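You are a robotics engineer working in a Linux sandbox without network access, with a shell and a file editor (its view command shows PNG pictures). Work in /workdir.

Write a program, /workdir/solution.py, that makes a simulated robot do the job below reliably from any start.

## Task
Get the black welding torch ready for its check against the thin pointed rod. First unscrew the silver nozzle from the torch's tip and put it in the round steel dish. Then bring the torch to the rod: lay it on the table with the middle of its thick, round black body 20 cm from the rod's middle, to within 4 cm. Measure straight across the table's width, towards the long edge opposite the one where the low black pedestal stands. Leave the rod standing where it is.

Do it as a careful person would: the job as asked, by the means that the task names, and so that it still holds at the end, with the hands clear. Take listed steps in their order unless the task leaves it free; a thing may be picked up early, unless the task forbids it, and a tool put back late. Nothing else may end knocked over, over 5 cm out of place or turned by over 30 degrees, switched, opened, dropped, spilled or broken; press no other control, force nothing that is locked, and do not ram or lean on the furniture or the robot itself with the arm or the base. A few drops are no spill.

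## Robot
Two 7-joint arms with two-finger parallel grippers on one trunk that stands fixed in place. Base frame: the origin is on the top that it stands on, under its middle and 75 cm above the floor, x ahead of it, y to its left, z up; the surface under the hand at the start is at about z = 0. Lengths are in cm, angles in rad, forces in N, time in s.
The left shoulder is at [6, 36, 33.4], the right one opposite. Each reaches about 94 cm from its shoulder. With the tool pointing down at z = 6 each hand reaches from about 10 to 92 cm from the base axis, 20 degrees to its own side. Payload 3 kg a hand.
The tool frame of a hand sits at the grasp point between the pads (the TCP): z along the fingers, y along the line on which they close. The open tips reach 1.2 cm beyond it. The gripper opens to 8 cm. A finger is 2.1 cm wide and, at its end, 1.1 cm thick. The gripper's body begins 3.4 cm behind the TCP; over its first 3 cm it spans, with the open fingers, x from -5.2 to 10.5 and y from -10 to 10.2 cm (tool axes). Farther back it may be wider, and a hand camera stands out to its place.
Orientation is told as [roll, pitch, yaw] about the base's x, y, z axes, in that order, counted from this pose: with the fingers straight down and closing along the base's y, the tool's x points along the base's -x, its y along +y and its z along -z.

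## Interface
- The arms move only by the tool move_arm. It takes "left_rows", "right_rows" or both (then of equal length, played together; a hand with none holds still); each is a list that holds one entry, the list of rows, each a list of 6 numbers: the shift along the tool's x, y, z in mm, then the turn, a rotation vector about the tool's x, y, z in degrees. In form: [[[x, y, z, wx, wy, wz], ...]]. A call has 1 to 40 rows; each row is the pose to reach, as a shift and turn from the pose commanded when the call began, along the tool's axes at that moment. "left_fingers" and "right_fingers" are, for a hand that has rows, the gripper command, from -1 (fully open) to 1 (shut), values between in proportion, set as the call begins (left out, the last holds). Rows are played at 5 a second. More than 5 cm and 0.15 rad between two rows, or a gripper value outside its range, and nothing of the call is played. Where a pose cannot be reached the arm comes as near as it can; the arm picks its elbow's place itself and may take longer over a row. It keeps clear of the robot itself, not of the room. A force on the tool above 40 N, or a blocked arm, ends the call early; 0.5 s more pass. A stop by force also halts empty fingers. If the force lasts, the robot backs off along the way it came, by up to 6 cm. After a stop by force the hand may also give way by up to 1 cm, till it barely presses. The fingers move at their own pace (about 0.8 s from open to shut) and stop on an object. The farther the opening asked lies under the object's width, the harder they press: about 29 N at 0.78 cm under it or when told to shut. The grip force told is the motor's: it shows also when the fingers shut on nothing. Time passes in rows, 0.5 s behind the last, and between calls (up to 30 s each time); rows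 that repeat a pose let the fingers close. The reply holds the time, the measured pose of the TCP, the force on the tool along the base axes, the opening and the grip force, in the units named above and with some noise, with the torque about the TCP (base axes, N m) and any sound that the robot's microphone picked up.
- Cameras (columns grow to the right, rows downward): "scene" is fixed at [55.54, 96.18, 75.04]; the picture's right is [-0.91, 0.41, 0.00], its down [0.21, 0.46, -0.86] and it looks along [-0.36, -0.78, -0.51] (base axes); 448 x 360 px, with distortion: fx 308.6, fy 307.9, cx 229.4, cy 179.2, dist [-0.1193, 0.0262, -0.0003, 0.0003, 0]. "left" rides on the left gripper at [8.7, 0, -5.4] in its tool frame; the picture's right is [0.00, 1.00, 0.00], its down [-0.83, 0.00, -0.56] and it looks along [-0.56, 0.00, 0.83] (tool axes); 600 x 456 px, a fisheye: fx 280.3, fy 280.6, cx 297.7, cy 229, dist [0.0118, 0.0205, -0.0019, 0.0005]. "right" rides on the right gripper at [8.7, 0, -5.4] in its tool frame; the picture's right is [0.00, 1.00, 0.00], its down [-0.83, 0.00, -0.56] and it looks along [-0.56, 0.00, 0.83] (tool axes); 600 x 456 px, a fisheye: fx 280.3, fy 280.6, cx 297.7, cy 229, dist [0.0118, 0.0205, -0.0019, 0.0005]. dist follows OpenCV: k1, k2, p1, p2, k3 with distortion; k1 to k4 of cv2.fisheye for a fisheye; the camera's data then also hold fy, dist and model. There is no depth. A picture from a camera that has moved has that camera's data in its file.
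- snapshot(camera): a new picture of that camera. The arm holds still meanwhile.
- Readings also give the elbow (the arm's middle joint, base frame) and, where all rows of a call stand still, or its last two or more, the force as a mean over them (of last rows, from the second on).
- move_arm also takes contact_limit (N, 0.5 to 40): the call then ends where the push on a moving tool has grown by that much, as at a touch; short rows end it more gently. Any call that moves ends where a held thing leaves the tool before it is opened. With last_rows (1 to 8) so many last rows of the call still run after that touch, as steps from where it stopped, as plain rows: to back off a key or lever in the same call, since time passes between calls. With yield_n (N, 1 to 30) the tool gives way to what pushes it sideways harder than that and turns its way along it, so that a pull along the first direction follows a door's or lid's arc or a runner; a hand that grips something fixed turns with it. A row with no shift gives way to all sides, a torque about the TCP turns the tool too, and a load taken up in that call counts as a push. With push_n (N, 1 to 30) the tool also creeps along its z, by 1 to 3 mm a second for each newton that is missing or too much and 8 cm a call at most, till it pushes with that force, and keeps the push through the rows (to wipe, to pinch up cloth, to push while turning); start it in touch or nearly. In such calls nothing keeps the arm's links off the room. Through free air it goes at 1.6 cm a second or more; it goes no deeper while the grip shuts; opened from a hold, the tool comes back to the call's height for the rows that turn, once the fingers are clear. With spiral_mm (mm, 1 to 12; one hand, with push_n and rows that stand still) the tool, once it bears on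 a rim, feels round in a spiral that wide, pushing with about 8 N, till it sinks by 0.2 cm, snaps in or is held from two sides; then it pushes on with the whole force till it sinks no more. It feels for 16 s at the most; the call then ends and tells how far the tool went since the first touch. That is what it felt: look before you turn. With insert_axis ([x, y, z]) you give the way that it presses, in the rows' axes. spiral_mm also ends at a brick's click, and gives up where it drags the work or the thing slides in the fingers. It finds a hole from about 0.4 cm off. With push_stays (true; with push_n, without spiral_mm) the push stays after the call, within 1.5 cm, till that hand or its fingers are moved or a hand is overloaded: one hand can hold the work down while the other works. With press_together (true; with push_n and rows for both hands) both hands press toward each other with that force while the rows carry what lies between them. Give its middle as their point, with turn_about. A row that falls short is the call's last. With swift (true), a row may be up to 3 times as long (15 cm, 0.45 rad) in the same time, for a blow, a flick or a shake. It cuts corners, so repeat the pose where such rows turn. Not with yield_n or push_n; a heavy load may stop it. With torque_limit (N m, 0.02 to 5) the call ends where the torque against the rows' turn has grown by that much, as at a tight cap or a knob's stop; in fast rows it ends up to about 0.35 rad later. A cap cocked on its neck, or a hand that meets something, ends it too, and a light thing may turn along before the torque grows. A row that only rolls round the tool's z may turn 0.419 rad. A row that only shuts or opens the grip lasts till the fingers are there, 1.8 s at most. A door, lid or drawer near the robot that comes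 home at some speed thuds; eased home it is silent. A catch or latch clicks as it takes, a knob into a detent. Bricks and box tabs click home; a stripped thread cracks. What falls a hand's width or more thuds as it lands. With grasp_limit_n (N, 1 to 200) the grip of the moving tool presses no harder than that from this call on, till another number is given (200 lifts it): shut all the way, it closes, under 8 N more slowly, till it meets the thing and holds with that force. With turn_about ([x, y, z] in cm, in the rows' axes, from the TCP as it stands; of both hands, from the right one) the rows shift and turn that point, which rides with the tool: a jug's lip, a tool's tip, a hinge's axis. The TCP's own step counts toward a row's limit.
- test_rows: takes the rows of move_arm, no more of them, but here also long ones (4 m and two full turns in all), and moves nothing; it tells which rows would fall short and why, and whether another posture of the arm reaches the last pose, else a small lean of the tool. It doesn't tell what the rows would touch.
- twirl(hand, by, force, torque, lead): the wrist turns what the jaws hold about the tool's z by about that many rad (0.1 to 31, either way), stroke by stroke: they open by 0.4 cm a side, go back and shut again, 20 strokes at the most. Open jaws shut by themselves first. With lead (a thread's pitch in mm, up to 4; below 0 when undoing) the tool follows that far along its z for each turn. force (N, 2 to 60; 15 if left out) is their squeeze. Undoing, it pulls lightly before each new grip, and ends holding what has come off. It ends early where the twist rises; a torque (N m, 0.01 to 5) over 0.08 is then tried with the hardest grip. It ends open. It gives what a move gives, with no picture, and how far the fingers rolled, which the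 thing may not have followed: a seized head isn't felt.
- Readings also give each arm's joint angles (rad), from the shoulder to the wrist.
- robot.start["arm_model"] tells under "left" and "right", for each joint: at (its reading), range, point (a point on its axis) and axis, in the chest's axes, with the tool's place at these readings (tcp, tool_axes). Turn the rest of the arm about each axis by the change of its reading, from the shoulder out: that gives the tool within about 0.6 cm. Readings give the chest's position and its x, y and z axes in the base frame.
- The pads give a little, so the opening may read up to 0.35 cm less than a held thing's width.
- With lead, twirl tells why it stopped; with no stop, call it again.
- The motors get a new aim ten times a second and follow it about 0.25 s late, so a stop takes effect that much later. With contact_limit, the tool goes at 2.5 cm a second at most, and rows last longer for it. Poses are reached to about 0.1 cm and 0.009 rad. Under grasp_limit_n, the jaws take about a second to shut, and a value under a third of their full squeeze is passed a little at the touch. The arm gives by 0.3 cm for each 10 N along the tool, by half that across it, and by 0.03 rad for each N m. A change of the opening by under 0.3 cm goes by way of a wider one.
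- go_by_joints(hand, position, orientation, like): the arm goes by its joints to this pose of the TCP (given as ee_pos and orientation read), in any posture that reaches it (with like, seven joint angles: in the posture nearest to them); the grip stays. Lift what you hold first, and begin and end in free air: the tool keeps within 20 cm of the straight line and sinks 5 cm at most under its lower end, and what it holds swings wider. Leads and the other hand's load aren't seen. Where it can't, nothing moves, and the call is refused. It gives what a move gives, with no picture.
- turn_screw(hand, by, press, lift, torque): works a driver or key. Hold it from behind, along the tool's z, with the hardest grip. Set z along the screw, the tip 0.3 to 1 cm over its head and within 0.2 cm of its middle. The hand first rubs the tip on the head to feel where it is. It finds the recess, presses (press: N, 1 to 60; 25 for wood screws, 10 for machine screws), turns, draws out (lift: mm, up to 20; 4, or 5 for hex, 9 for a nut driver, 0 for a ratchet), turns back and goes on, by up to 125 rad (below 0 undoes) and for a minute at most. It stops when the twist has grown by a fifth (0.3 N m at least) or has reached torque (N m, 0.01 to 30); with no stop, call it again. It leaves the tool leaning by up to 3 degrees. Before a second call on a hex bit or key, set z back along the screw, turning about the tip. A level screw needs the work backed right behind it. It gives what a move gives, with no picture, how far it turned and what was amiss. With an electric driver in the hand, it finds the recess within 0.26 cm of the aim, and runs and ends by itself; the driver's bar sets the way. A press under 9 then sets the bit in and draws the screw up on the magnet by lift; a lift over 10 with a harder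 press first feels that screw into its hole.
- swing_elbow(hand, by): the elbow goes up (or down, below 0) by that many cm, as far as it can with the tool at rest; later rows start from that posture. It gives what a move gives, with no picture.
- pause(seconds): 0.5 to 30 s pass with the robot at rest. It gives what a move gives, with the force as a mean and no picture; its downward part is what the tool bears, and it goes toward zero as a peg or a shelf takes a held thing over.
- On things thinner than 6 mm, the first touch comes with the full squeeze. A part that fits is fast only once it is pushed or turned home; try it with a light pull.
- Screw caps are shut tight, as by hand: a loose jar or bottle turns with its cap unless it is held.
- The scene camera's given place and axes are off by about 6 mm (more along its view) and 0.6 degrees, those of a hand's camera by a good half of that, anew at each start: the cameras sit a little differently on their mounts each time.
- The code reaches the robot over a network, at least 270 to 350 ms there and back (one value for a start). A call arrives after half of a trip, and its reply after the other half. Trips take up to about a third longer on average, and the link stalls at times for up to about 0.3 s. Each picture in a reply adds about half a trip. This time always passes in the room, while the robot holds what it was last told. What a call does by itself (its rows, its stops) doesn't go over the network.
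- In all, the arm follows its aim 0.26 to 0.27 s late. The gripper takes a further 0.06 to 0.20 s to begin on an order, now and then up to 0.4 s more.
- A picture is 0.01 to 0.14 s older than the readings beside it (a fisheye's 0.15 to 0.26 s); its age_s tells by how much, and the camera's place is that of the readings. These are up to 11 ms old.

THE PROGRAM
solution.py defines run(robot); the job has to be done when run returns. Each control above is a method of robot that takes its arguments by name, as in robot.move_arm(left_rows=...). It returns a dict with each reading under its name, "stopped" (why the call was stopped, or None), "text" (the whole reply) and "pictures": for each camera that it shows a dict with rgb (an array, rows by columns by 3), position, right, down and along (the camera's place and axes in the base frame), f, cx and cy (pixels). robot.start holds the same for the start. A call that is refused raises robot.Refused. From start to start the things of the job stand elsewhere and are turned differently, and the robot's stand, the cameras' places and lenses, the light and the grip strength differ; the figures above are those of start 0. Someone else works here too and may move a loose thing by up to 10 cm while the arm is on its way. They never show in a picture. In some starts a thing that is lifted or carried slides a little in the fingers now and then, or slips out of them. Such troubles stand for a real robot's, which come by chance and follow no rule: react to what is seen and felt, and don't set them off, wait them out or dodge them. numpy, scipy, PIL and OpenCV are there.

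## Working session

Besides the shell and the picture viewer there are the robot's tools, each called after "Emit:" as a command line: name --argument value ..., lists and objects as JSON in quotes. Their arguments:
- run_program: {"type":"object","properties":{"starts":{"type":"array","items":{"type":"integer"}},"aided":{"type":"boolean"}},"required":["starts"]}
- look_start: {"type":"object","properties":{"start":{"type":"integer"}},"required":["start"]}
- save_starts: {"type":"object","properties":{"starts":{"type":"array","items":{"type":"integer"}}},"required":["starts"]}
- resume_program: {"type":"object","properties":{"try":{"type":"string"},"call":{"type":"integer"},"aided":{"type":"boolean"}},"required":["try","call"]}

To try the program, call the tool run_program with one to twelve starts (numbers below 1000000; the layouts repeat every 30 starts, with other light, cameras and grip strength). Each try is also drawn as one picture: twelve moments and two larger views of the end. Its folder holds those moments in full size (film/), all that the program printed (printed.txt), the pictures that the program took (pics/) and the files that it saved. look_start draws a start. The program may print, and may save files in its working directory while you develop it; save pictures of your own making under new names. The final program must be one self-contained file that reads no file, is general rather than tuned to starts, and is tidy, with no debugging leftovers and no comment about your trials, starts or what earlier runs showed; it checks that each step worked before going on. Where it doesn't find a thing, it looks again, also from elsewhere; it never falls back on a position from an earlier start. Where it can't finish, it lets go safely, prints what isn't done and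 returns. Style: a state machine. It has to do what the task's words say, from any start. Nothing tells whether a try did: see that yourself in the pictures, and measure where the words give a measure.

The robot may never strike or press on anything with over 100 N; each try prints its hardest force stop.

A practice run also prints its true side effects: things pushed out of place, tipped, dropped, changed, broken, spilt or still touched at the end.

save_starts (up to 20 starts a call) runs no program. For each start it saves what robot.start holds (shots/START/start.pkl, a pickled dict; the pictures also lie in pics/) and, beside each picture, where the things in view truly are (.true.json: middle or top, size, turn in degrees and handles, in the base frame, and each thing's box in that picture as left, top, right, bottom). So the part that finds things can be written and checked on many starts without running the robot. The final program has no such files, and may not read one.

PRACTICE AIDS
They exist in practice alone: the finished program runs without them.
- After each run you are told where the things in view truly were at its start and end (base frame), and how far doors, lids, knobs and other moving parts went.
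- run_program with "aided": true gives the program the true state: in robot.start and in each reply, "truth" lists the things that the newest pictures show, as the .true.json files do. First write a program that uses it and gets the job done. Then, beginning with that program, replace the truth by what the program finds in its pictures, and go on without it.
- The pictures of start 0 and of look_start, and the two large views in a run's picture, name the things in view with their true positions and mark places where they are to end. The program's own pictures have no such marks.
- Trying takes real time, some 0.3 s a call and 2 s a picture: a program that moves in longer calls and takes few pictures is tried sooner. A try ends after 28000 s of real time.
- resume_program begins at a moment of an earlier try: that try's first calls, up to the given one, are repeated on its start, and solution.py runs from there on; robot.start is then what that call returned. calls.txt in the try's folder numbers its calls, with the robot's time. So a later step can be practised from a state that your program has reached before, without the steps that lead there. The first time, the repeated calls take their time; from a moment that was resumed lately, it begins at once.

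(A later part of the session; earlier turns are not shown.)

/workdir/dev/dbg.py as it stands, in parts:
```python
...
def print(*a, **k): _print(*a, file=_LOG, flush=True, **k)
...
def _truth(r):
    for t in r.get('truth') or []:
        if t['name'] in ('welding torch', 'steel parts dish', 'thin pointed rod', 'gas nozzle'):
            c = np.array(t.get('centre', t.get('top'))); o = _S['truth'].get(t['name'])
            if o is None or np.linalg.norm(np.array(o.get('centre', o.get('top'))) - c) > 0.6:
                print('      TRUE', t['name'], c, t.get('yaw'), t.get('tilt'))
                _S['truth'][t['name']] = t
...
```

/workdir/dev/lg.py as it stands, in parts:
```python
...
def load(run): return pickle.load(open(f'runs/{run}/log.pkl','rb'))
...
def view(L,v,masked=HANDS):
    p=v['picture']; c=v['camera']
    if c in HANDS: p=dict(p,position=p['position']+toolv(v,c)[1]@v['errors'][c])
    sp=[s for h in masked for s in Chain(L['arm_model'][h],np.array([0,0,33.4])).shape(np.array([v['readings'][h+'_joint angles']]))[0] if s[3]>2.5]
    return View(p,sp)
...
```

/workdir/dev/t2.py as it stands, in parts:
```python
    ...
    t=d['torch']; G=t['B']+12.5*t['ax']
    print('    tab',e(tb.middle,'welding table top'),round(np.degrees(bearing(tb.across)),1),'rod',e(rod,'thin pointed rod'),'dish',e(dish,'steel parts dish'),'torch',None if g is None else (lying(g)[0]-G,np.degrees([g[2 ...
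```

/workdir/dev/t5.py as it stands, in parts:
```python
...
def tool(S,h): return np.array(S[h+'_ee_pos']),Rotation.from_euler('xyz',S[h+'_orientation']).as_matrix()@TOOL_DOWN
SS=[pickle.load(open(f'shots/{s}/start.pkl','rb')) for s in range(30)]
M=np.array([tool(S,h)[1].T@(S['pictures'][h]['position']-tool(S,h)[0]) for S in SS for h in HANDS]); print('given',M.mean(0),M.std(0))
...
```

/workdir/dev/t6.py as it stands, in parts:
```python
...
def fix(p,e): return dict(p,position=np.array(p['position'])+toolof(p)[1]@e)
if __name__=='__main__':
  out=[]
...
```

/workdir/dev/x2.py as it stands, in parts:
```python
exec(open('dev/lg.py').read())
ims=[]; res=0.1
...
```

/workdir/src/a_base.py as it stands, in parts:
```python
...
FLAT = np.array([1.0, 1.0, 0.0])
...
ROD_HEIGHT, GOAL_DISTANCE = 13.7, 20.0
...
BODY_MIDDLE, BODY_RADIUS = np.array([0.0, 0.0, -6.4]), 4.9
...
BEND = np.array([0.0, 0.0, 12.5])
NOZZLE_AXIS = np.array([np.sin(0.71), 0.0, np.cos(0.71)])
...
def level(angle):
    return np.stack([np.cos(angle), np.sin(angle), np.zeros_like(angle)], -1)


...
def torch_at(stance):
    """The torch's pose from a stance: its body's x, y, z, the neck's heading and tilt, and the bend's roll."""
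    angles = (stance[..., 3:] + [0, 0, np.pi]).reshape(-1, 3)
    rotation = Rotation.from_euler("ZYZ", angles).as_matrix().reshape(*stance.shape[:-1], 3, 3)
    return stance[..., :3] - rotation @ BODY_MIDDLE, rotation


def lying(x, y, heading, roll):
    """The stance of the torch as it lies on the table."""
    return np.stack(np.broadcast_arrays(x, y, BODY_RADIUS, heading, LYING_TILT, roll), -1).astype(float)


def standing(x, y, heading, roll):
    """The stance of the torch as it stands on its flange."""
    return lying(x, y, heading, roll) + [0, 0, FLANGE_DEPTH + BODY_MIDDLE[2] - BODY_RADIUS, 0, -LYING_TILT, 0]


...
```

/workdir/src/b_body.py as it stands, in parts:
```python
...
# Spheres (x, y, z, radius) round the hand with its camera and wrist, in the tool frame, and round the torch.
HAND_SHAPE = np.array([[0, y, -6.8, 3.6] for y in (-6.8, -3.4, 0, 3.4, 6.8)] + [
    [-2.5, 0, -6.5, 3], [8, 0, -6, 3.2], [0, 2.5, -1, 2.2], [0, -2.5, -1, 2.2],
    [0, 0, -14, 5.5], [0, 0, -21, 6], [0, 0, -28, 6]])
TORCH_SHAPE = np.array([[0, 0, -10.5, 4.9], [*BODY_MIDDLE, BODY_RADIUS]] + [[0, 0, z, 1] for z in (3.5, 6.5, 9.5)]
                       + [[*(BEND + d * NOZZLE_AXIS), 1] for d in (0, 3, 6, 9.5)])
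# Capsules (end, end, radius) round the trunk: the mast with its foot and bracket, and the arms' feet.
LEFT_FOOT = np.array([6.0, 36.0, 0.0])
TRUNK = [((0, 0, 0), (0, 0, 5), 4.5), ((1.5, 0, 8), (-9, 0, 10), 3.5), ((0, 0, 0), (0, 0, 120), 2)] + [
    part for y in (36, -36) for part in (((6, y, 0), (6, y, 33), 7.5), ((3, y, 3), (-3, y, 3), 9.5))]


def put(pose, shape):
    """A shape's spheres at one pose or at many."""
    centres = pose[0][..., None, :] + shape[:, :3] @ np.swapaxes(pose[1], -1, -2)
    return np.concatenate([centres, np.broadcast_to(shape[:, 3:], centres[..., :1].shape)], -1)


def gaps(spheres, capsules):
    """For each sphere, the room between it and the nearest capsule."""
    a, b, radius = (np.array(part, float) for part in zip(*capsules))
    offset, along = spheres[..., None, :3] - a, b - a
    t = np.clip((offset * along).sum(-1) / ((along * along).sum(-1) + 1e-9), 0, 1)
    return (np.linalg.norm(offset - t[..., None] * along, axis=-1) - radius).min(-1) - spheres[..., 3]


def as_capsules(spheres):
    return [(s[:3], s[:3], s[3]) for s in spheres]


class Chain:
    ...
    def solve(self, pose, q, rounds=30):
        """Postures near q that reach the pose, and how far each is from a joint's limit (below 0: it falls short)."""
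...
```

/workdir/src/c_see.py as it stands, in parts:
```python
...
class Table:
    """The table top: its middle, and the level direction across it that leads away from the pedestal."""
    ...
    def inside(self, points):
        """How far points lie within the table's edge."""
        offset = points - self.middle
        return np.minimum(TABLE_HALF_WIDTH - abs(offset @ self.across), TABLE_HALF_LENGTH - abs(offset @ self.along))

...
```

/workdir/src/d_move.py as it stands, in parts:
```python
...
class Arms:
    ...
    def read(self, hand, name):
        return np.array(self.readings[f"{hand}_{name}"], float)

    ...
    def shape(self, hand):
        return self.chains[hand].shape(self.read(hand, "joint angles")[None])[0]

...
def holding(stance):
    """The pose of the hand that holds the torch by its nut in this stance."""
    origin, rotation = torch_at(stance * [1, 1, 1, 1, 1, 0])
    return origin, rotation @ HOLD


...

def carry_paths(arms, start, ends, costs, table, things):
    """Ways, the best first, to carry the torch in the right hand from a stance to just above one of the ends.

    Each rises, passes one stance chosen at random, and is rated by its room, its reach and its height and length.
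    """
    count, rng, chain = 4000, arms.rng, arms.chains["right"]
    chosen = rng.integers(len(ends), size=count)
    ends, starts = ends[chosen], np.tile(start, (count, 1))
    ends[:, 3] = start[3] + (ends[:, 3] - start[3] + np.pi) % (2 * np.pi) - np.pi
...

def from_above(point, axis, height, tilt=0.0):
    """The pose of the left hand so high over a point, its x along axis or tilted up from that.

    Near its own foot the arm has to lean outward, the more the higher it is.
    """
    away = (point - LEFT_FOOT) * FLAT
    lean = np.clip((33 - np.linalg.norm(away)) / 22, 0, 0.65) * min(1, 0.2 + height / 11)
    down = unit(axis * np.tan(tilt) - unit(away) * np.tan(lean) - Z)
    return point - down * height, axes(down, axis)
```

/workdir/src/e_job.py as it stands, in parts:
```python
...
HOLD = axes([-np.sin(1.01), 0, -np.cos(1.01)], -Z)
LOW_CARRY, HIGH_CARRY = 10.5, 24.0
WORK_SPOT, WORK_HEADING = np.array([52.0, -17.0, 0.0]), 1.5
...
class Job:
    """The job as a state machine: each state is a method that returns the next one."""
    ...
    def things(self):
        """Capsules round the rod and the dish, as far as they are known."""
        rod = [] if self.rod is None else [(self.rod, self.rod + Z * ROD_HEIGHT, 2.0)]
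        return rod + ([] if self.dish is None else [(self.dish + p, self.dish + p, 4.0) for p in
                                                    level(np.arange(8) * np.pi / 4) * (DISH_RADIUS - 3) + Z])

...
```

View /workdir/v/a.png

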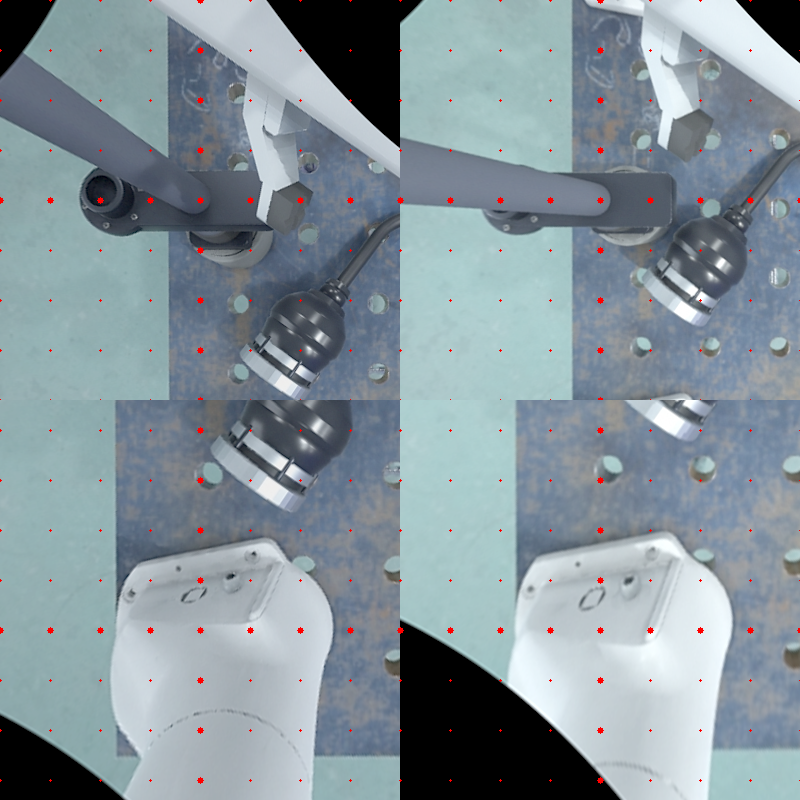

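```bash
cd /workdir; python3 - <<'E'
s=open('src/b_body.py').read()
a=s.index('HAND_SHAPE ='); b=s.index('def put(')
s=s[:a]+'''HAND_SHAPE = np.array([[0, y, -6.8, 3.6] for y in (-6.8, -3.4, 0, 3.4, 6.8)] + [
    [-2.5, 0, -6.5, 3], [8, 0, -6, 3.2], [0, 3.2, -1.3, 2.5], [0, -3.2, -1.3, 2.5],
    [0, 0, -14, 5.5], [0, 0, -21, 6], [0, 0, -28, 6]])
TORCH_SHAPE = np.array([[0, 0, -10.6, 5.2], [*BODY_MIDDLE, BODY_RADIUS]] + [[0, 0, z, 1.2] for z in (3, 5.4, 7.8, 10.2)]
                       + [[*(BEND + d * NOZZLE_AXIS), 1.2] for d in (0, 2.4, 4.8, 7.2, 9.4)])
# Capsules (end, end, radius) round the trunk: the leaning mast with its foot and plate, and the arms' columns and feet.
LEFT_FOOT = np.array([6.0, 36.0, 0.0])
TRUNK = [((0, 0, 0), (0, 0, 3.5), 4.9), ((-1, 0, 10), (-25, 0, 120), 1.8), ((-9.5, 0, 10), (-9.5, 0, 11), 2.9)] + [
    part for side in (1, -1) for part in (((6, 1.5 * side, 9.3), (-9, 1.5 * side, 9.3), 1.8),
                                          ((6, 36 * side, 0), (6, 36 * side, 33), 7.2),
                                          ((3, 36 * side, 2), (-3, 36 * side, 2), 7.5),
                                          ((6.5, 28.3 * side, 0), (-6, 31 * side, 0), 2.7))]


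'''+s[b:]
a=s.index('def gaps('); b=s.index('def as_capsules')
s=s[:a]+'''def gaps(spheres, capsules):
    """For each sphere, the room between it and the nearest capsule."""
    room = np.full(spheres.shape[:-1], np.inf)
    for a, b, radius in capsules:
        offset, along = spheres[..., :3] - a, np.subtract(b, a)
        offset -= np.clip(offset @ along / (along @ along + 1e-9), 0, 1)[..., None] * along
        room = np.minimum(room, np.sqrt(np.einsum("...i,...i", offset, offset)) - radius)
    return room - spheres[..., 3]


'''+s[b:]
open('src/b_body.py','w').write(s)

s=open('src/d_move.py').read()
a=s.index('def carry_paths('); b=s.index('def from_above')
s=s[:a]+s[b:]+'''

class CarryPlanner:
    """Plans how the right hand carries the torch: up, past two stances chosen at random, over the end and down.

    A way is the array of these six stances.
    """

    def __init__(self, arms, table, things):
        self.arms, self.table, self.things = arms, table, things
        self.trunk = TRUNK + as_capsules(arms.shape("left")[::2])

    def room(self, stances, spare=0.0):
        """The room round the torch and the hand, beyond what is wanted."""
        torch = put(torch_at(stances), TORCH_SHAPE)
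        spheres = np.concatenate([torch, put(holding(stances), HAND_SHAPE)], -2)
        return np.min([gaps(spheres, self.trunk).min(-1) - spare, gaps(spheres, self.things).min(-1) - 2,
                       self.table.inside(torch[..., :3]).min(-1) + 4 * spare - 1], 0)

    def rate(self, ways, costs, density):
        stances = sample(ways, density)
        to_go = np.linalg.norm(stances[..., :3] - stances[:, -1:, :3], axis=-1)
        room = self.room(stances, np.minimum(to_go / 8, 1.5))[:, 2 * density:].min(1)
        length = np.linalg.norm(np.diff(ways, axis=1) * [1, 1, 1.5, 12, 12, 0], axis=2).sum(1)
        return np.where(room > 0, np.minimum(room, 3) - costs - 0.025 * length, -np.inf)

    def draw(self, start, ends):
        rng, count = self.arms.rng, len(ends)
        swing = (ends[:, 3] - start[3] + np.pi) % (2 * np.pi) - np.pi
        ends[:, 3] = start[3] + swing - 2 * np.pi * np.sign(swing) * (rng.random(count) < abs(swing) / 7)
        shares = np.sort(rng.uniform(0.1, 1.1, (count, 2, 6)), 1)
        vias = start + (ends - start)[:, None] * np.minimum(shares, 1)
        vias += rng.normal(size=vias.shape) * [12, 12, 0, 0.4, 0, 0] * rng.random((count, 1, 1)) ** 2
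        vias[..., 2] = CARRY_HEIGHT + np.maximum(0, rng.uniform(-8, 18, (count, 1)) + rng.normal(0, 2, (count, 2)))
        lifted, above = np.tile(start, (count, 1)), ends.copy()
        lifted[:, 2], above[:, 2] = max(start[2], CARRY_HEIGHT), rng.uniform(ends[:, 2] + 3.5, vias[:, 1, 2])
        return np.stack([np.tile(start, (count, 1)), lifted, vias[:, 0], vias[:, 1], above, ends], 1)

    def ways(self, start, ends, costs):
        """Free ways within the arm's reach to one of the ends, the best first."""
        room = np.minimum(self.room(ends), self.room(ends + [0, 0, 4, 0, 0, 0]))
        weight = (room > 0) * np.exp(0.7 * (np.minimum(room, 3) - costs))
        if not weight.any():
            return
        chosen = self.arms.rng.choice(len(ends), 6000, p=weight / weight.sum())
        ways, costs = self.draw(start, ends[chosen]), costs[chosen]
        q, margin = np.tile(self.arms.read("right", "joint angles"), (len(ways), 1)), np.full(len(ways), np.inf)
        score = self.rate(ways, costs, 3)
        kept = np.isfinite(score)
        for stances in sample(ways, 4).transpose(1, 0, 2):
            if kept.any():
                q[kept], slack = self.arms.chains["right"].solve(holding(stances[kept]), q[kept], 8)
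                margin[kept] = np.minimum(margin[kept], slack)
                kept &= margin > 0.02
        reach = 8 * np.minimum(margin, 0.3)
        kept = np.flatnonzero(kept)[np.argsort(-(score + reach)[kept])[:300]]
        score = self.rate(ways[kept], costs[kept], 24) + reach[kept]
        for k in np.argsort(-score)[:np.isfinite(score).sum()]:
            DBG('carry', ways[kept[k], 2:], 'score', score[k], 'margin', margin[kept[k]], np.isfinite(score).sum())
            yield ways[kept[k]]


def sample(ways, density):
    """So many stances on each leg of the ways."""
    shares = np.arange(1, density + 1)[:, None] / density
    stances = ways[..., :-1, None, :] + np.diff(ways, axis=-2)[..., None, :] * shares
    return stances.reshape(*ways.shape[:-2], 5 * density, 6)
'''
s=s.replace('[:, 2 * density:].min(1)','[:, density:].min(1)')
open('src/d_move.py','w').write(s)
s=open('src/e_job.py').read()
s=s.replace('LOW_CARRY, HIGH_CARRY = 10.5, 24.0','CARRY_HEIGHT = 10.5')
open('src/e_job.py','w').write(s)
E
cat > dev/p2.py <<'E'
exec(open('dev/lg.py').read())
import json
def DBG(*a): pass
RODS=[(15.5,-5.9),(34,7.8),(33.1,-3),(30.4,-13.8),(31.5,-5.4),(30,2),(31,4),(38,3),(31,-12),(28.8,14.4),(40,-2),(38,-1),(25.8,-13.5),(32.4,22),(34,-2),(47,12),(40.2,-8.2),(32,-5),(30,-3),(41.8,6),(39,3),(39,4),(22.6,10.4),(42,9),(44,11),(47.7,5),(29,6),(35.4,-7.8),(29.8,11.4),(24.9,12.1)]
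class R: pass
def setup(s):
    r=R(); r.start=pickle.load(open(f'shots/{s}/start.pkl','rb')); T={}
    for c in('scene','left','right'):
        for t in json.load(open(f'shots/{s}/pics/000_{c}.true.json'))['things']: T[t['name']]=t
    j=Job(r); j.rod=np.array([*RODS[s],0.]); j.dish=np.array(T['steel parts dish']['centre'])*FLAT
    j.table=Table(np.array(T['welding table top']['top']),-level(np.radians(T['welding table top']['yaw']+90)))
    j.torch=standing(52,-17,1.5,1.43); a=j.arms; a.readings=dict(a.readings)
    a.readings['right_joint angles']=a.chains['right'].solve(holding(j.torch),np.array([[0.51,0.28,-0.38,2.41,1.53,1.07,-2.59]]))[0][0]
    a.readings['left_joint angles']=[0.13,0.24,0.02,1.47,0.15,1.97,0.15]
    return j
if __name__=='__main__':
  for s in (map(int,sys.argv[1:]) if sys.argv[1:] else range(30)):
    j=setup(s); t0=time.time(); goal=j.rod+GOAL_DISTANCE*j.table.across
    offsets=np.vstack([np.zeros((4,3)),level(np.arange(8)*np.pi/4),2*level(np.arange(8)*np.pi/4)])
    offsets,headings=np.repeat(offsets,72,0),np.tile(np.arange(72)*np.pi/36,len(offsets))
    P=CarryPlanner(j.arms,j.table,j.things()); W=list(P.ways(j.torch,lying(*(goal+offsets).T[:2],headings,1.43),np.linalg.norm(offsets,axis=1)))
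    if not W: print(s,'none'); continue
    w=W[0]; st=sample(w,40); sp=np.concatenate([put(torch_at(st),TORCH_SHAPE),put(holding(st),HAND_SHAPE)],-2)
    Q,m=None,9; q=j.arms.read('right','joint angles')[None]
    for x in st[::4]: q,mm=j.arms.chains['right'].solve(holding(x),q,10); m=min(m,mm[0])
    print(s,len(W),'goal',goal[:2],'off',w[-1,:2]-goal[:2],'head %.0f z %.0f trunk %.1f things %.1f margin %.2f t %.1f'%(np.degrees(w[-1,3]),w[:,2].max(),gaps(sp,TRUNK).min(),gaps(sp,j.things()).min(),m,time.time()-t0),flush=True)
E
timeout 560 python3 dev/p2.py
```

```text
0 4 goal [  1.36 -20.04] off [0. 0.] head 175 z 29 trunk 1.8 things 10.4 margin 0.02 t 3.7
1 292 goal [14.   7.8] off [0. 0.] head -60 z 21 trunk 3.0 things 5.0 margin 0.27 t 5.0
2 208 goal [13.1 -3. ] off [0. 0.] head 70 z 23 trunk 0.6 things 3.5 margin 0.46 t 4.8
3 238 goal [ 10.4 -13.8] off [0. 0.] head 50 z 24 trunk 0.8 things 2.8 margin 0.32 t 4.4
4 272 goal [11.5 -5.4] off [1. 0.] head 60 z 23 trunk 0.9 things 2.7 margin 0.33 t 4.6
5 none
6 245 goal [11.  4.] off [2. 0.] head -60 z 15 trunk 0.7 things 2.3 margin 0.22 t 4.7Traceback (most recent call last):
  File "/workdir/dev/p2.py", line 18, in <module>
    j=setup(s); t0=time.time(); goal=j.rod+GOAL_DISTANCE*j.table.across
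  File "/workdir/dev/p2.py", line 11, in setup
    j.table=Table(np.array(T['welding table top']['top']),-level(np.radians(T['welding table top']['yaw']+90)))
                           ~^^^^^^^^^^^^^^^^^^^^^
KeyError: 'welding table top'
```

```bash
cd /workdir && ls && wc -l src/*.py dev/dbg.py && cat build.py && cat src/a_base.py src/b_body.py
```

```text
build.py
dev
dump.py
mont.py
pics
runs
shots
solution.py
src
start0
v
  113 src/a_base.py
   83 src/b_body.py
  280 src/c_see.py
  215 src/d_move.py
  226 src/e_job.py
   54 dev/dbg.py
  971 total
import sys,re,glob
s=''.join(open(f).read() for f in sorted(glob.glob('src/*.py')))
if 'final' in sys.argv: s=''.join(l for l in s.splitlines(True) if not l.strip().startswith('DBG('))
else: s+=open('dev/dbg.py').read()
for a in sys.argv[1:]:
    if a.endswith('.py'): s+='\n'+open(a).read()
open('solution.py','w').write(s); compile(s,'solution.py','exec'); print(len(s.splitlines()),'lines')
"""Unscrew the welding torch's nozzle, put it in the dish and lay the torch down by the rod.

Lengths are in cm, angles in rad, forces in N, all in the base frame unless said otherwise.
A pose is a pair (position, rotation matrix).
"""
from itertools import islice

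import cv2
import numpy as np
from scipy.spatial.transform import Rotation

X, Y, Z = np.eye(3)
FLAT = np.array([1.0, 1.0, 0.0])
HANDS = ("left", "right")
OTHER = {"left": "right", "right": "left"}
TOOL_DOWN = np.diag([-1.0, 1.0, -1.0])

# The things of the job. The torch's frame sits in the nut at the root of its neck,
# with z along the neck (away from the body) and x towards the side that the neck bends to.
TABLE_HALF_WIDTH, TABLE_HALF_LENGTH = 38.0, 58.0
ROD_HEIGHT, GOAL_DISTANCE = 13.7, 20.0
DISH_RADIUS, DISH_RIM, DISH_FLOOR_RADIUS, DISH_FLOOR = 7.4, 4.2, 6.3, 1.4
NUT_WIDTH, NOZZLE_WIDTH, NOZZLE_LENGTH = 3.63, 1.9, 5.2
BODY_MIDDLE, BODY_RADIUS = np.array([0.0, 0.0, -6.4]), 4.9
FLANGE_DEPTH = 13.05
BEND = np.array([0.0, 0.0, 12.5])
NOZZLE_AXIS = np.array([np.sin(0.71), 0.0, np.cos(0.71)])
NOZZLE_MIDDLE = BEND + 7.6 * NOZZLE_AXIS
LYING_TILT = 1.76


class Trouble(Exception):
    """A step did not work."""


# ---------------------------------------------------------------- geometry

def unit(v):
    v = np.asarray(v, float)
    return v / np.linalg.norm(v, axis=-1, keepdims=True)


def turn(vector):
    return Rotation.from_rotvec(vector).as_matrix()


def turn_between(a, b):
    """The rotation vector, in a's axes, that takes the axes a to the axes b."""
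    return Rotation.from_matrix(a.T @ b).as_rotvec()


def axes(z, x):
    """The axes with this z, and x as near to the given one as can be."""
    z = unit(z)
    x = unit(x - z * np.dot(x, z))
    return np.column_stack([x, np.cross(z, x), z])


def level(angle):
    return np.stack([np.cos(angle), np.sin(angle), np.zeros_like(angle)], -1)


def bearing(v):
    return np.arctan2(v[1], v[0])


def compose(a, b):
    return a[0] + a[1] @ b[0], a[1] @ b[1]


def inverse(pose):
    return -pose[1].T @ pose[0], pose[1].T


def shifted(pose, shift):
    return pose[0] + shift, pose[1]


def steps(poses, length, angle):
    """The poses along a path, after its first, no farther apart than length and angle."""
    out = []
    for (p, a), (q, b) in zip(poses, poses[1:]):
        w = turn_between(a, b)
        n = max(1, int(np.ceil(max(np.linalg.norm(q - p) / length, np.linalg.norm(w) / angle))))
        out += [(p + (q - p) * k / n, a @ turn(w * k / n)) for k in range(1, n + 1)]
    return out


def torch_at(stance):
    """The torch's pose from a stance: its body's x, y, z, the neck's heading and tilt, and the bend's roll."""
    angles = (stance[..., 3:] + [0, 0, np.pi]).reshape(-1, 3)
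    rotation = Rotation.from_euler("ZYZ", angles).as_matrix().reshape(*stance.shape[:-1], 3, 3)
    return stance[..., :3] - rotation @ BODY_MIDDLE, rotation


def lying(x, y, heading, roll):
    """The stance of the torch as it lies on the table."""
    return np.stack(np.broadcast_arrays(x, y, BODY_RADIUS, heading, LYING_TILT, roll), -1).astype(float)


def standing(x, y, heading, roll):
    """The stance of the torch as it stands on its flange."""
    return lying(x, y, heading, roll) + [0, 0, FLANGE_DEPTH + BODY_MIDDLE[2] - BODY_RADIUS, 0, -LYING_TILT, 0]


def climb(score, start, step):
    """The parameters near start with the best score; score rates a whole array of parameter rows."""
    best, rng = np.array(start, float), np.random.default_rng(0)
    for scale in (1, 1, 0.6, 0.4, 0.25, 0.15):
        trials = best + np.vstack([np.zeros(len(best)), rng.normal(size=(250, len(best)))]) * np.multiply(step, scale)
        scores = score(trials)
        best = trials[np.argsort(scores)[-4:]].mean(0)
    return best, scores.max()


# ---------------------------------------------------------------- the robot's shape

# Spheres (x, y, z, radius) round the hand with its camera and wrist, in the tool frame, and round the torch.
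HAND_SHAPE = np.array([[0, y, -6.8, 3.6] for y in (-6.8, -3.4, 0, 3.4, 6.8)] + [
    [-2.5, 0, -6.5, 3], [8, 0, -6, 3.2], [0, 3.2, -1.3, 2.5], [0, -3.2, -1.3, 2.5],
    [0, 0, -14, 5.5], [0, 0, -21, 6], [0, 0, -28, 6]])
TORCH_SHAPE = np.array([[0, 0, -10.6, 5.2], [*BODY_MIDDLE, BODY_RADIUS]] + [[0, 0, z, 1.2] for z in (3, 5.4, 7.8, 10.2)]
                       + [[*(BEND + d * NOZZLE_AXIS), 1.2] for d in (0, 2.4, 4.8, 7.2, 9.4)])
# Capsules (end, end, radius) round the trunk: the leaning mast with its foot and plate, and the arms' columns and feet.
LEFT_FOOT = np.array([6.0, 36.0, 0.0])
TRUNK = [((0, 0, 0), (0, 0, 3.5), 4.9), ((-1, 0, 10), (-25, 0, 120), 1.8), ((-9.5, 0, 10), (-9.5, 0, 11), 2.9)] + [
    part for side in (1, -1) for part in (((6, 1.5 * side, 9.3), (-9, 1.5 * side, 9.3), 1.8),
                                          ((6, 36 * side, 0), (6, 36 * side, 33), 7.2),
                                          ((3, 36 * side, 2), (-3, 36 * side, 2), 7.5),
                                          ((6.5, 28.3 * side, 0), (-6, 31 * side, 0), 2.7))]


def put(pose, shape):
    """A shape's spheres at one pose or at many."""
    centres = pose[0][..., None, :] + shape[:, :3] @ np.swapaxes(pose[1], -1, -2)
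    return np.concatenate([centres, np.broadcast_to(shape[:, 3:], centres[..., :1].shape)], -1)


def gaps(spheres, capsules):
    """For each sphere, the room between it and the nearest capsule."""
    room = np.full(spheres.shape[:-1], np.inf)
    for a, b, radius in capsules:
        offset, along = spheres[..., :3] - a, np.subtract(b, a)
        offset -= np.clip(offset @ along / (along @ along + 1e-9), 0, 1)[..., None] * along
        room = np.minimum(room, np.sqrt(np.einsum("...i,...i", offset, offset)) - radius)
    return room - spheres[..., 3]


def as_capsules(spheres):
    return [(s[:3], s[:3], s[3]) for s in spheres]


class Chain:
    """An arm's kinematics, for many postures at once."""

    def __init__(self, model, chest):
        self.home, self.limits = np.array(model["at"]), np.array(model["range"])
        self.points, self.hinges = np.array(model["point"]) + chest, unit(model["axis"])
        self.tool = np.array(model["tcp"]) + chest, Rotation.from_matrix(np.array(model["tool_axes"]).T).as_matrix()

    def forward(self, q):
        rotation, shift, points, hinges = np.tile(np.eye(3), (len(q), 1, 1)), np.zeros((len(q), 3)), [], []
        for j, (point, hinge) in enumerate(zip(self.points, self.hinges)):
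            points.append(rotation @ point + shift)
            hinges.append(rotation @ hinge)
            joint = turn(np.outer(q[:, j] - self.home[j], hinge))
            shift = shift + np.einsum("nij,nj->ni", rotation, point - joint @ point)
            rotation = rotation @ joint
        return rotation @ self.tool[0] + shift, rotation @ self.tool[1], np.stack(points, 1), np.stack(hinges, 1)

    def solve(self, pose, q, rounds=30):
        """Postures near q that reach the pose, and how far each is from a joint's limit (below 0: it falls short)."""
        low, high = self.limits.T
        for k in range(rounds):
            position, rotation, points, hinges = self.forward(q)
            error = np.hstack([(pose[0] - position) / 30,
                               Rotation.from_matrix(pose[1] @ rotation.transpose(0, 2, 1)).as_rotvec()])
            jacobian_t = np.concatenate([np.cross(hinges, (position[:, None] - points) / 30), hinges], 2)
            jacobian = jacobian_t.transpose(0, 2, 1)
            relief = -0.3 * ((2 * q - low - high) / (high - low)) ** 5 * (k < rounds - 4)
            wanted = error[..., None] - jacobian @ relief[..., None]
            move = (jacobian_t @ np.linalg.solve(jacobian @ jacobian_t + 0.002 * np.eye(6), wanted))[..., 0] + relief
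            q = np.clip(q + move * np.minimum(1, 0.4 / (abs(move).max(1, keepdims=True) + 1e-9)), low, high)
        miss = np.linalg.norm(error, axis=1)
        return q, np.where(miss < 0.01, np.minimum(q - low, high - q).min(1), -miss)

    def shape(self, q):
        """Spheres round the arm and its hand, for each posture."""
        position, rotation, points, _ = self.forward(q)
        links = [points[:, a] + (points[:, b] - points[:, a]) * t for a, b in ((1, 2), (3, 4)) for t in np.linspace(0, 1, 6)]
        links = np.dstack([np.stack(links, 1), np.full((len(q), len(links)), 6.8)])
        return np.hstack([links, put((position, rotation), HAND_SHAPE)])

    def room(self, q, capsules):
        """The room between the capsules and the forearm with its hand, for each posture."""
        return gaps(self.shape(q)[:, 6:], capsules).min(1)
```

```bash
cd /workdir && cat src/c_see.py
```

```text
# ---------------------------------------------------------------- seeing

class View:
    """A picture that can be asked for its light and colour at points in the room; unseen points give NaN."""

    def __init__(self, picture, hidden=()):
        self.picture, self.eye = picture, np.array(picture["position"], float)
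        self.axes = np.array([picture["right"], picture["down"], picture["along"]], float)
        rgb = cv2.GaussianBlur(picture["rgb"].astype(np.float32), (0, 0), 0.7)
        red, green, blue = np.log(rgb + 10).transpose(2, 0, 1)
        self.layers = {"light": np.log(rgb.mean(2) + 10), "green": green - (red + blue) / 2, "warm": red - blue}
        blind = np.zeros(red.shape, np.uint8)
        if picture["model"] == "fisheye":
            rows, columns = np.indices(blind.shape)
            blind[np.hypot(columns - picture["cx"], rows - picture["cy"]) > 1.1 * picture["f"]] = 1
        for *centre, radius in hidden:
            distance, pixel = np.linalg.norm(centre - self.eye), self.project(np.array(centre))
            if distance > 1.5 * radius and pixel[0] > -1e3:
                cv2.circle(blind, tuple(int(v) for v in pixel), int(picture["f"] * radius / distance), 1, -1)
        for layer in self.layers.values():
            layer[blind > 0] = np.nan

    def project(self, points):
        x, y, z = np.moveaxis((points - self.eye) @ self.axes.T, -1, 0)
        k, r = self.picture["dist"], np.hypot(x, y) + 1e-9
        angle = np.arctan2(r, z)
        if self.picture["model"] == "fisheye":
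            s, widest = angle ** 2, 1.5
            scale = angle * (1 + s * (k[0] + s * (k[1] + s * (k[2] + s * k[3])))) / r
        else:
            s, widest = np.tan(np.minimum(angle, 1.0)) ** 2, 1.0
            scale = np.sqrt(s) * (1 + s * (k[0] + s * (k[1] + s * k[4]))) / r
        pixel = np.stack([self.picture["f"] * x * scale + self.picture["cx"],
                          self.picture["fy"] * y * scale + self.picture["cy"]], -1)
        return np.where(angle[..., None] < widest, pixel, -1e4)

    def at(self, layer, points):
        pixels = self.project(points).astype(np.float32)
        shape = pixels.shape[:-1]
        pixels = pixels.reshape(shape[0], -1, 2)
        return cv2.remap(self.layers[layer], pixels, None, cv2.INTER_LINEAR, borderValue=np.nan).reshape(shape)


def soft(contrast, full):
    """A contrast as a vote between -1 and 1; what is not seen does not vote."""
    return np.nan_to_num(np.tanh(contrast / full))


def grid(centre, half, step):
    """Points on the table's plane, in rows along x and columns along y."""
    x, y = (np.arange(-h, h + step / 2, step) for h in np.broadcast_to(half, 2))
    return np.dstack([*np.meshgrid(x, y, indexing="ij"), np.zeros((len(x), len(y)))]) + np.asarray(centre) * FLAT


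def peaks(score, points, count, apart):
    """The best places in a map of scores, with their scores."""
    score, found = score.copy(), []
    for _ in range(count):
        best = np.unravel_index(score.argmax(), score.shape)
        found.append((points[best], score[best]))
        score[np.linalg.norm(points - points[best], axis=-1) < apart] = -np.inf
    return found


class Table:
    """The table top: its middle, and the level direction across it that leads away from the pedestal."""

    def __init__(self, middle, across):
        self.middle, self.across, self.along = middle, across, np.cross(Z, across)

    def inside(self, points):
        """How far points lie within the table's edge."""
        offset = points - self.middle
        return np.minimum(TABLE_HALF_WIDTH - abs(offset @ self.across), TABLE_HALF_LENGTH - abs(offset @ self.along))

    def points(self, step):
        x, y, _ = np.moveaxis(grid(np.zeros(3), (TABLE_HALF_WIDTH, TABLE_HALF_LENGTH), step), -1, 0)
        return self.middle + x[..., None] * self.across + y[..., None] * self.along


def find_table(views):
    """Fit the top's rectangle against the green floor, then look for the dark pedestal beyond its long edges."""
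    points = grid(20 * X, 110, 1.0)
    floors, lights = [], []
    for view in views:
        green, light = view.at("green", points), view.at("light", points)
        seen = np.clip(green[np.isfinite(green)] * 400 + 100, 0, 255).astype(np.uint8)
        split = (cv2.threshold(seen, 0, 255, cv2.THRESH_OTSU)[0] - 100) / 400
        floors.append(np.tanh((green - split) / 0.03))
        lights.append(light - np.median(light[green > split]))
    floor = np.nan_to_num(np.fmax.reduce(floors)).astype(np.float32)
    x, y, _ = np.moveaxis(grid(np.zeros(3), 80, 1.0), -1, 0)
    best = (-np.inf, None, None)
    for angle in np.arange(0, np.pi, np.pi / 180):
        u, v = x * np.cos(angle) + y * np.sin(angle), y * np.cos(angle) - x * np.sin(angle)
        beyond = np.maximum(abs(u) - TABLE_HALF_WIDTH, abs(v) - TABLE_HALF_LENGTH)
        band = (np.clip(beyond, -1, 1) * np.clip(6 - abs(beyond), 0, 1)).astype(np.float32)
        middle, score = peaks(cv2.filter2D(floor, -1, band / abs(band).sum()), points, 1, 1)[0]
        best = max(best, (score, middle, angle), key=lambda fit: fit[0])
    score, middle, angle = best
    u, v = ((points - middle) @ level(angle + k) for k in (0, np.pi / 2))
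    dark = sum(cv2.erode(((light < -0.8) & (floor < 0.5)).astype(np.uint8), np.ones((7, 7))).astype(float)
               for light, floor in zip(lights, floors))
    ahead, behind = (dark[(abs(side * u - TABLE_HALF_WIDTH - 22) < 22) & (abs(v) < TABLE_HALF_LENGTH)].sum()
                     for side in (1, -1))
    DBG('table', round(float(score), 2), ahead, behind)
    if score < 0.4 or max(ahead, behind) < 2 * min(ahead, behind) + 30:
        return None
    return Table(middle, level(angle) * (-1 if ahead > behind else 1))


def find_rod(views, points):
    """The foot of a thin dark upright line that the views agree on; points is a grid with steps of 0.4."""
    heights = np.linspace(2, ROD_HEIGHT - 1, 8)[:, None] * Z
    total, bases = 0, []
    for view in views:
        line = points[..., None, :] + heights
        side = unit(np.cross(Z, line - view.eye)) * np.maximum(0.8, np.linalg.norm(line - view.eye, axis=-1, keepdims=True) / 90)
        flanks = np.minimum(view.at("light", line + side), view.at("light", line - side))
        votes = soft(flanks - view.at("light", line), 0.2).mean(-1).astype(np.float32)
        total = total + cv2.GaussianBlur(cv2.dilate(np.maximum(votes, 0) ** 2, np.ones((3, 3))), (0, 0), 1.0) ** 0.5
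    (foot, score), (_, second) = peaks(total / len(views), points, 2, 6)
    DBG('rod', round(float(score), 2), round(float(second), 2))
    return foot if score > 0.35 and score > 1.15 * second else None


def find_dish(views, points):
    """The middle of a bright round rim that the views agree on."""
    around = level(np.arange(0, 2 * np.pi, np.pi / 18))

    def score(middles, reach):
        rim = [(middles[:, None] + around * DISH_RADIUS + Z * DISH_RIM, -around[None])]
        return np.mean([edge_votes(view, "light", rim, reach, 0.25).mean(1) for view in views], 0)

    spots = points.reshape(-1, 3)
    spots = spots[gaps(np.column_stack([spots, np.full(len(spots), DISH_RADIUS - 2)]), TRUNK) > 0]
    fits = [climb(lambda trials: score(trials, 0.4), spot, FLAT * 0.5) for spot, _ in peaks(score(spots, 0.9), spots, 3, 8)]
    (_, second), (middle, best) = sorted(fits, key=lambda fit: fit[1])[-2:]
    DBG('dish', middle, best, second)
    return middle if best > 0.35 and best > 1.3 * second else None


# The black part's outline: height along the torch's z, radius, and the radius's slope.
OUTLINE = np.array([[z, 0.9, 0] for z in np.arange(1.8, 10.5, 1.2)] + [
    [0.6, 1.8, 0], [-0.8, 1.8, 0], [-2.2, 2.85, -0.4], [-3.0, 3.5, -1.0], [-3.5, 3.95, -0.8], [-4.0, 4.3, -0.6],
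    [-4.5, 4.55, -0.4], [-5.5, 4.85, -0.15], [-6.5, 4.9, 0], [-8.3, 4.5, 0.2], [-9.2, 4.25, 0.3]])
BENT_OUTLINE = [[d, 0.9, 0] for d in (2.0, 2.8, 3.6)]
SILVER_RINGS = ((9.6, 4.2), (11.3, 4.6))
BRASS_RING = (4.2, 5.1)
NOZZLE_OUTLINE = [[d, 1.0, 0] for d in (5.6, 6.4, 7.2, 8.0, 8.8)]
PAD_CORNER = (1.0, 4.85, -0.52)


def sideways(eye, origin, axis):
    """For axes through origins: the eye's height along them, its distance from them, and the way to it and across."""
    height = ((eye - origin) * axis).sum(-1, keepdims=True)
    toward = eye - origin - height * axis
    return height, np.linalg.norm(toward, axis=-1, keepdims=True), unit(toward), np.cross(axis, unit(toward))


def contour(eye, origin, axis, profile):
    """Where a turned shape's outline lies as seen from the eye, and the outward normals there."""
    height, radius, slope = np.tile(np.asarray(profile, float), (2, 1)).T[..., None]
    origin, axis = origin[:, None], axis[:, None]
    eye_height, distance, toward, across = sideways(eye, origin, axis)
    cosine = np.clip((radius - slope * (height - eye_height)) / distance, -1, 1)
    radial = cosine * toward + np.sqrt(1 - cosine ** 2) * np.repeat([[1], [-1]], len(profile), 0) * across
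    return origin + height * axis + radius * radial, unit(radial - slope * axis)


def facing(eye, origin, axis, height, radius):
    """Three points on the eye's side of a ring, and the axis at each."""
    _, _, toward, across = sideways(eye, origin[:, None], axis[:, None])
    angle = np.array([[-0.6], [0.0], [0.6]])
    points = (origin + height * axis)[:, None] + radius * (np.cos(angle) * toward + np.sin(angle) * across)
    return points, np.broadcast_to(axis[:, None], points.shape)


def edge_votes(view, layer, parts, reach, full):
    """For each edge point of the parts, the vote that the layer rises along its normal."""
    points, normals = (np.concatenate(column, 1) for column in zip(*parts))
    return soft(view.at(layer, points + normals * reach) - view.at(layer, points - normals * reach), full)


def brass_votes(view, bend, tip, reach):
    """The votes that the brass ring behind the nozzle begins and ends where it should."""
    (low, normal), (high, _) = (facing(view.eye, bend, tip, d, 1.0) for d in BRASS_RING)
    return edge_votes(view, "warm", [(low, normal), (high, -normal)], min(reach, 0.4), 0.5)


def torch_score(view, poses, reach):
    """How well the view shows the torch at each of these poses: black outline, silver rings and brass ring."""
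    origin, rotation = poses
    neck, bend, tip = rotation[..., 2], origin + rotation @ BEND, rotation @ NOZZLE_AXIS
    parts = [contour(view.eye, origin, neck, OUTLINE), contour(view.eye, bend, tip, BENT_OUTLINE)]
    parts += [facing(view.eye, origin, -neck, depth, radius) for depth, radius in SILVER_RINGS]
    return np.hstack([edge_votes(view, "light", parts, reach, 0.3), brass_votes(view, bend, tip, reach)]).mean(1)


def fit_torch(views, stance, reaches):
    """Refine the lying torch's stance."""
    for reach in reaches:
        stance, score = climb(lambda trials: np.mean([torch_score(view, torch_at(trials), reach) for view in views], 0),
                              stance, np.array([1, 1, 0, 0.07, 0, 0.5]) * reach)
    return stance, score


def find_torch(views, points):
    """The lying torch's stance: a dark ball with a thin dark neck running out of it."""
    around = level(np.arange(0, 2 * np.pi, np.pi / 8))
    total = 0
    for view in views:
        middle = points[..., None, :] + Z * BODY_RADIUS
        sight = unit(middle - view.eye)
        right = unit(np.cross(sight, view.axes[1]))
        rays = around[:, :1] * right + around[:, 1:2] * np.cross(sight, right)
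        total = total + soft(view.at("light", middle + rays * 5.8) - view.at("light", middle + rays * 3.6), 0.4).mean(-1)
    total[gaps(np.dstack([points, np.full(total.shape, BODY_RADIUS - 1)]), TRUNK) < 0] = 0
    fits = []
    for middle, _ in peaks(total, points, 3, 8):
        near = np.linspace(-2.4, 2.4, 5)
        trials = lying(*np.meshgrid(middle[0] + near, middle[1] + near, np.arange(0, 2 * np.pi, 0.08), [-1.5, 0, 1.5]))
        trials = trials.reshape(-1, 6)
        scores = sum(torch_score(view, torch_at(trials), 0.8) for view in views)
        fits.append(fit_torch(views, trials[scores.argmax()], (0.8, 0.45)))
    stance, score = max(fits, key=lambda fit: fit[1])
    DBG('torch', [round(float(f[1]), 2) for f in fits])
    return stance if score > 0.25 else None


def fit_nozzle(views, pose):
    """The pose, near the given one, at which the views show the standing torch's neck and nozzle; and its score."""
    def varied(change):
        rotation = turn(change[..., 3:]) @ pose[1]
        return pose[0] + change[..., :3], rotation

    def score(view, poses, reach):
        origin, rotation = poses
        bend, tip = origin + rotation @ BEND, rotation @ NOZZLE_AXIS
        black = [contour(view.eye, origin, rotation[..., 2], OUTLINE[2:8]), contour(view.eye, bend, tip, BENT_OUTLINE)]
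        silver = [contour(view.eye, bend, tip, NOZZLE_OUTLINE)]
        return np.hstack([edge_votes(view, "light", black, reach, 0.3), brass_votes(view, bend, tip, reach),
                          abs(edge_votes(view, "light", silver, min(reach, 0.2), 0.3))]).mean(1)

    change = np.zeros(6)
    for reach in (0.9, 0.5, 0.25, 0.12):
        change, best = climb(lambda trials: np.mean([score(view, varied(trials), reach) for view in views], 0)
                             - 0.01 * ((trials / [1, 1, 0.5, 0.1, 0.1, 0.3]) ** 2).sum(1),
                             change, np.array([0.6, 0.6, 0.4, 0.05, 0.05, 0.2]) * reach)
    return varied(change), best


def free_places(view, dish):
    """The two roomiest places for the nozzle between the copper tips and the dish's wall, as (middle, axis, room)."""
    floor = grid(dish, DISH_FLOOR_RADIUS, 0.15) + Z * (DISH_FLOOR + 0.35)
    warm, inside = view.at("warm", floor), np.linalg.norm((floor - dish) * FLAT, axis=-1) < DISH_FLOOR_RADIUS - 0.5
    copper = floor[inside & (warm > np.nanmedian(warm[inside]) + 0.45)] - dish
    outward = level(np.arange(0, 2 * np.pi, np.pi / 36))
    beside = abs(copper @ np.cross(Z, outward).T) < NOZZLE_LENGTH / 2 + 0.5
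    inner = np.where(beside, copper @ outward.T, -1).max(0, initial=-1)
    outer = np.sqrt(DISH_FLOOR_RADIUS ** 2 - NOZZLE_LENGTH ** 2 / 4)
    DBG('copper', len(copper), 'strip', (outer - inner).max())
    return [(dish + way * (outer - room / 2), np.cross(Z, way), room) for way, room in peaks(outer - inner, outward, 2, 1.5)]


def mounting_error(picture, tool):
    """How far a hand's camera sits from its given place, in the tool's axes, judged by the edges of the open pads."""
    view, (x, y, z) = View(picture), PAD_CORNER
    edges = [(x, y, z + d) for d in (0.1, 0.4, 0.7, 1.0, 1.3)] + [(x - d, y, z) for d in (0.15, 0.5, 0.85, 1.2, 1.5)]
    points = np.vstack([edges, np.multiply(edges, [1, -1, 1])])
    outward = np.sign(points) * Y
    error = np.zeros(3)
    for reach in (0.3, 0.12, 0.06):
        error, score = climb(lambda trials: edge_votes(view, "light", [(
            tool[0] + (points - trials[:, None]) @ tool[1].T, (outward @ tool[1].T)[None])], reach, 1.0).mean(1),
            error, np.ones(3) * reach)
    DBG('mount', error, round(float(score), 2))
    return error if score > 0.3 else np.zeros(3)
```

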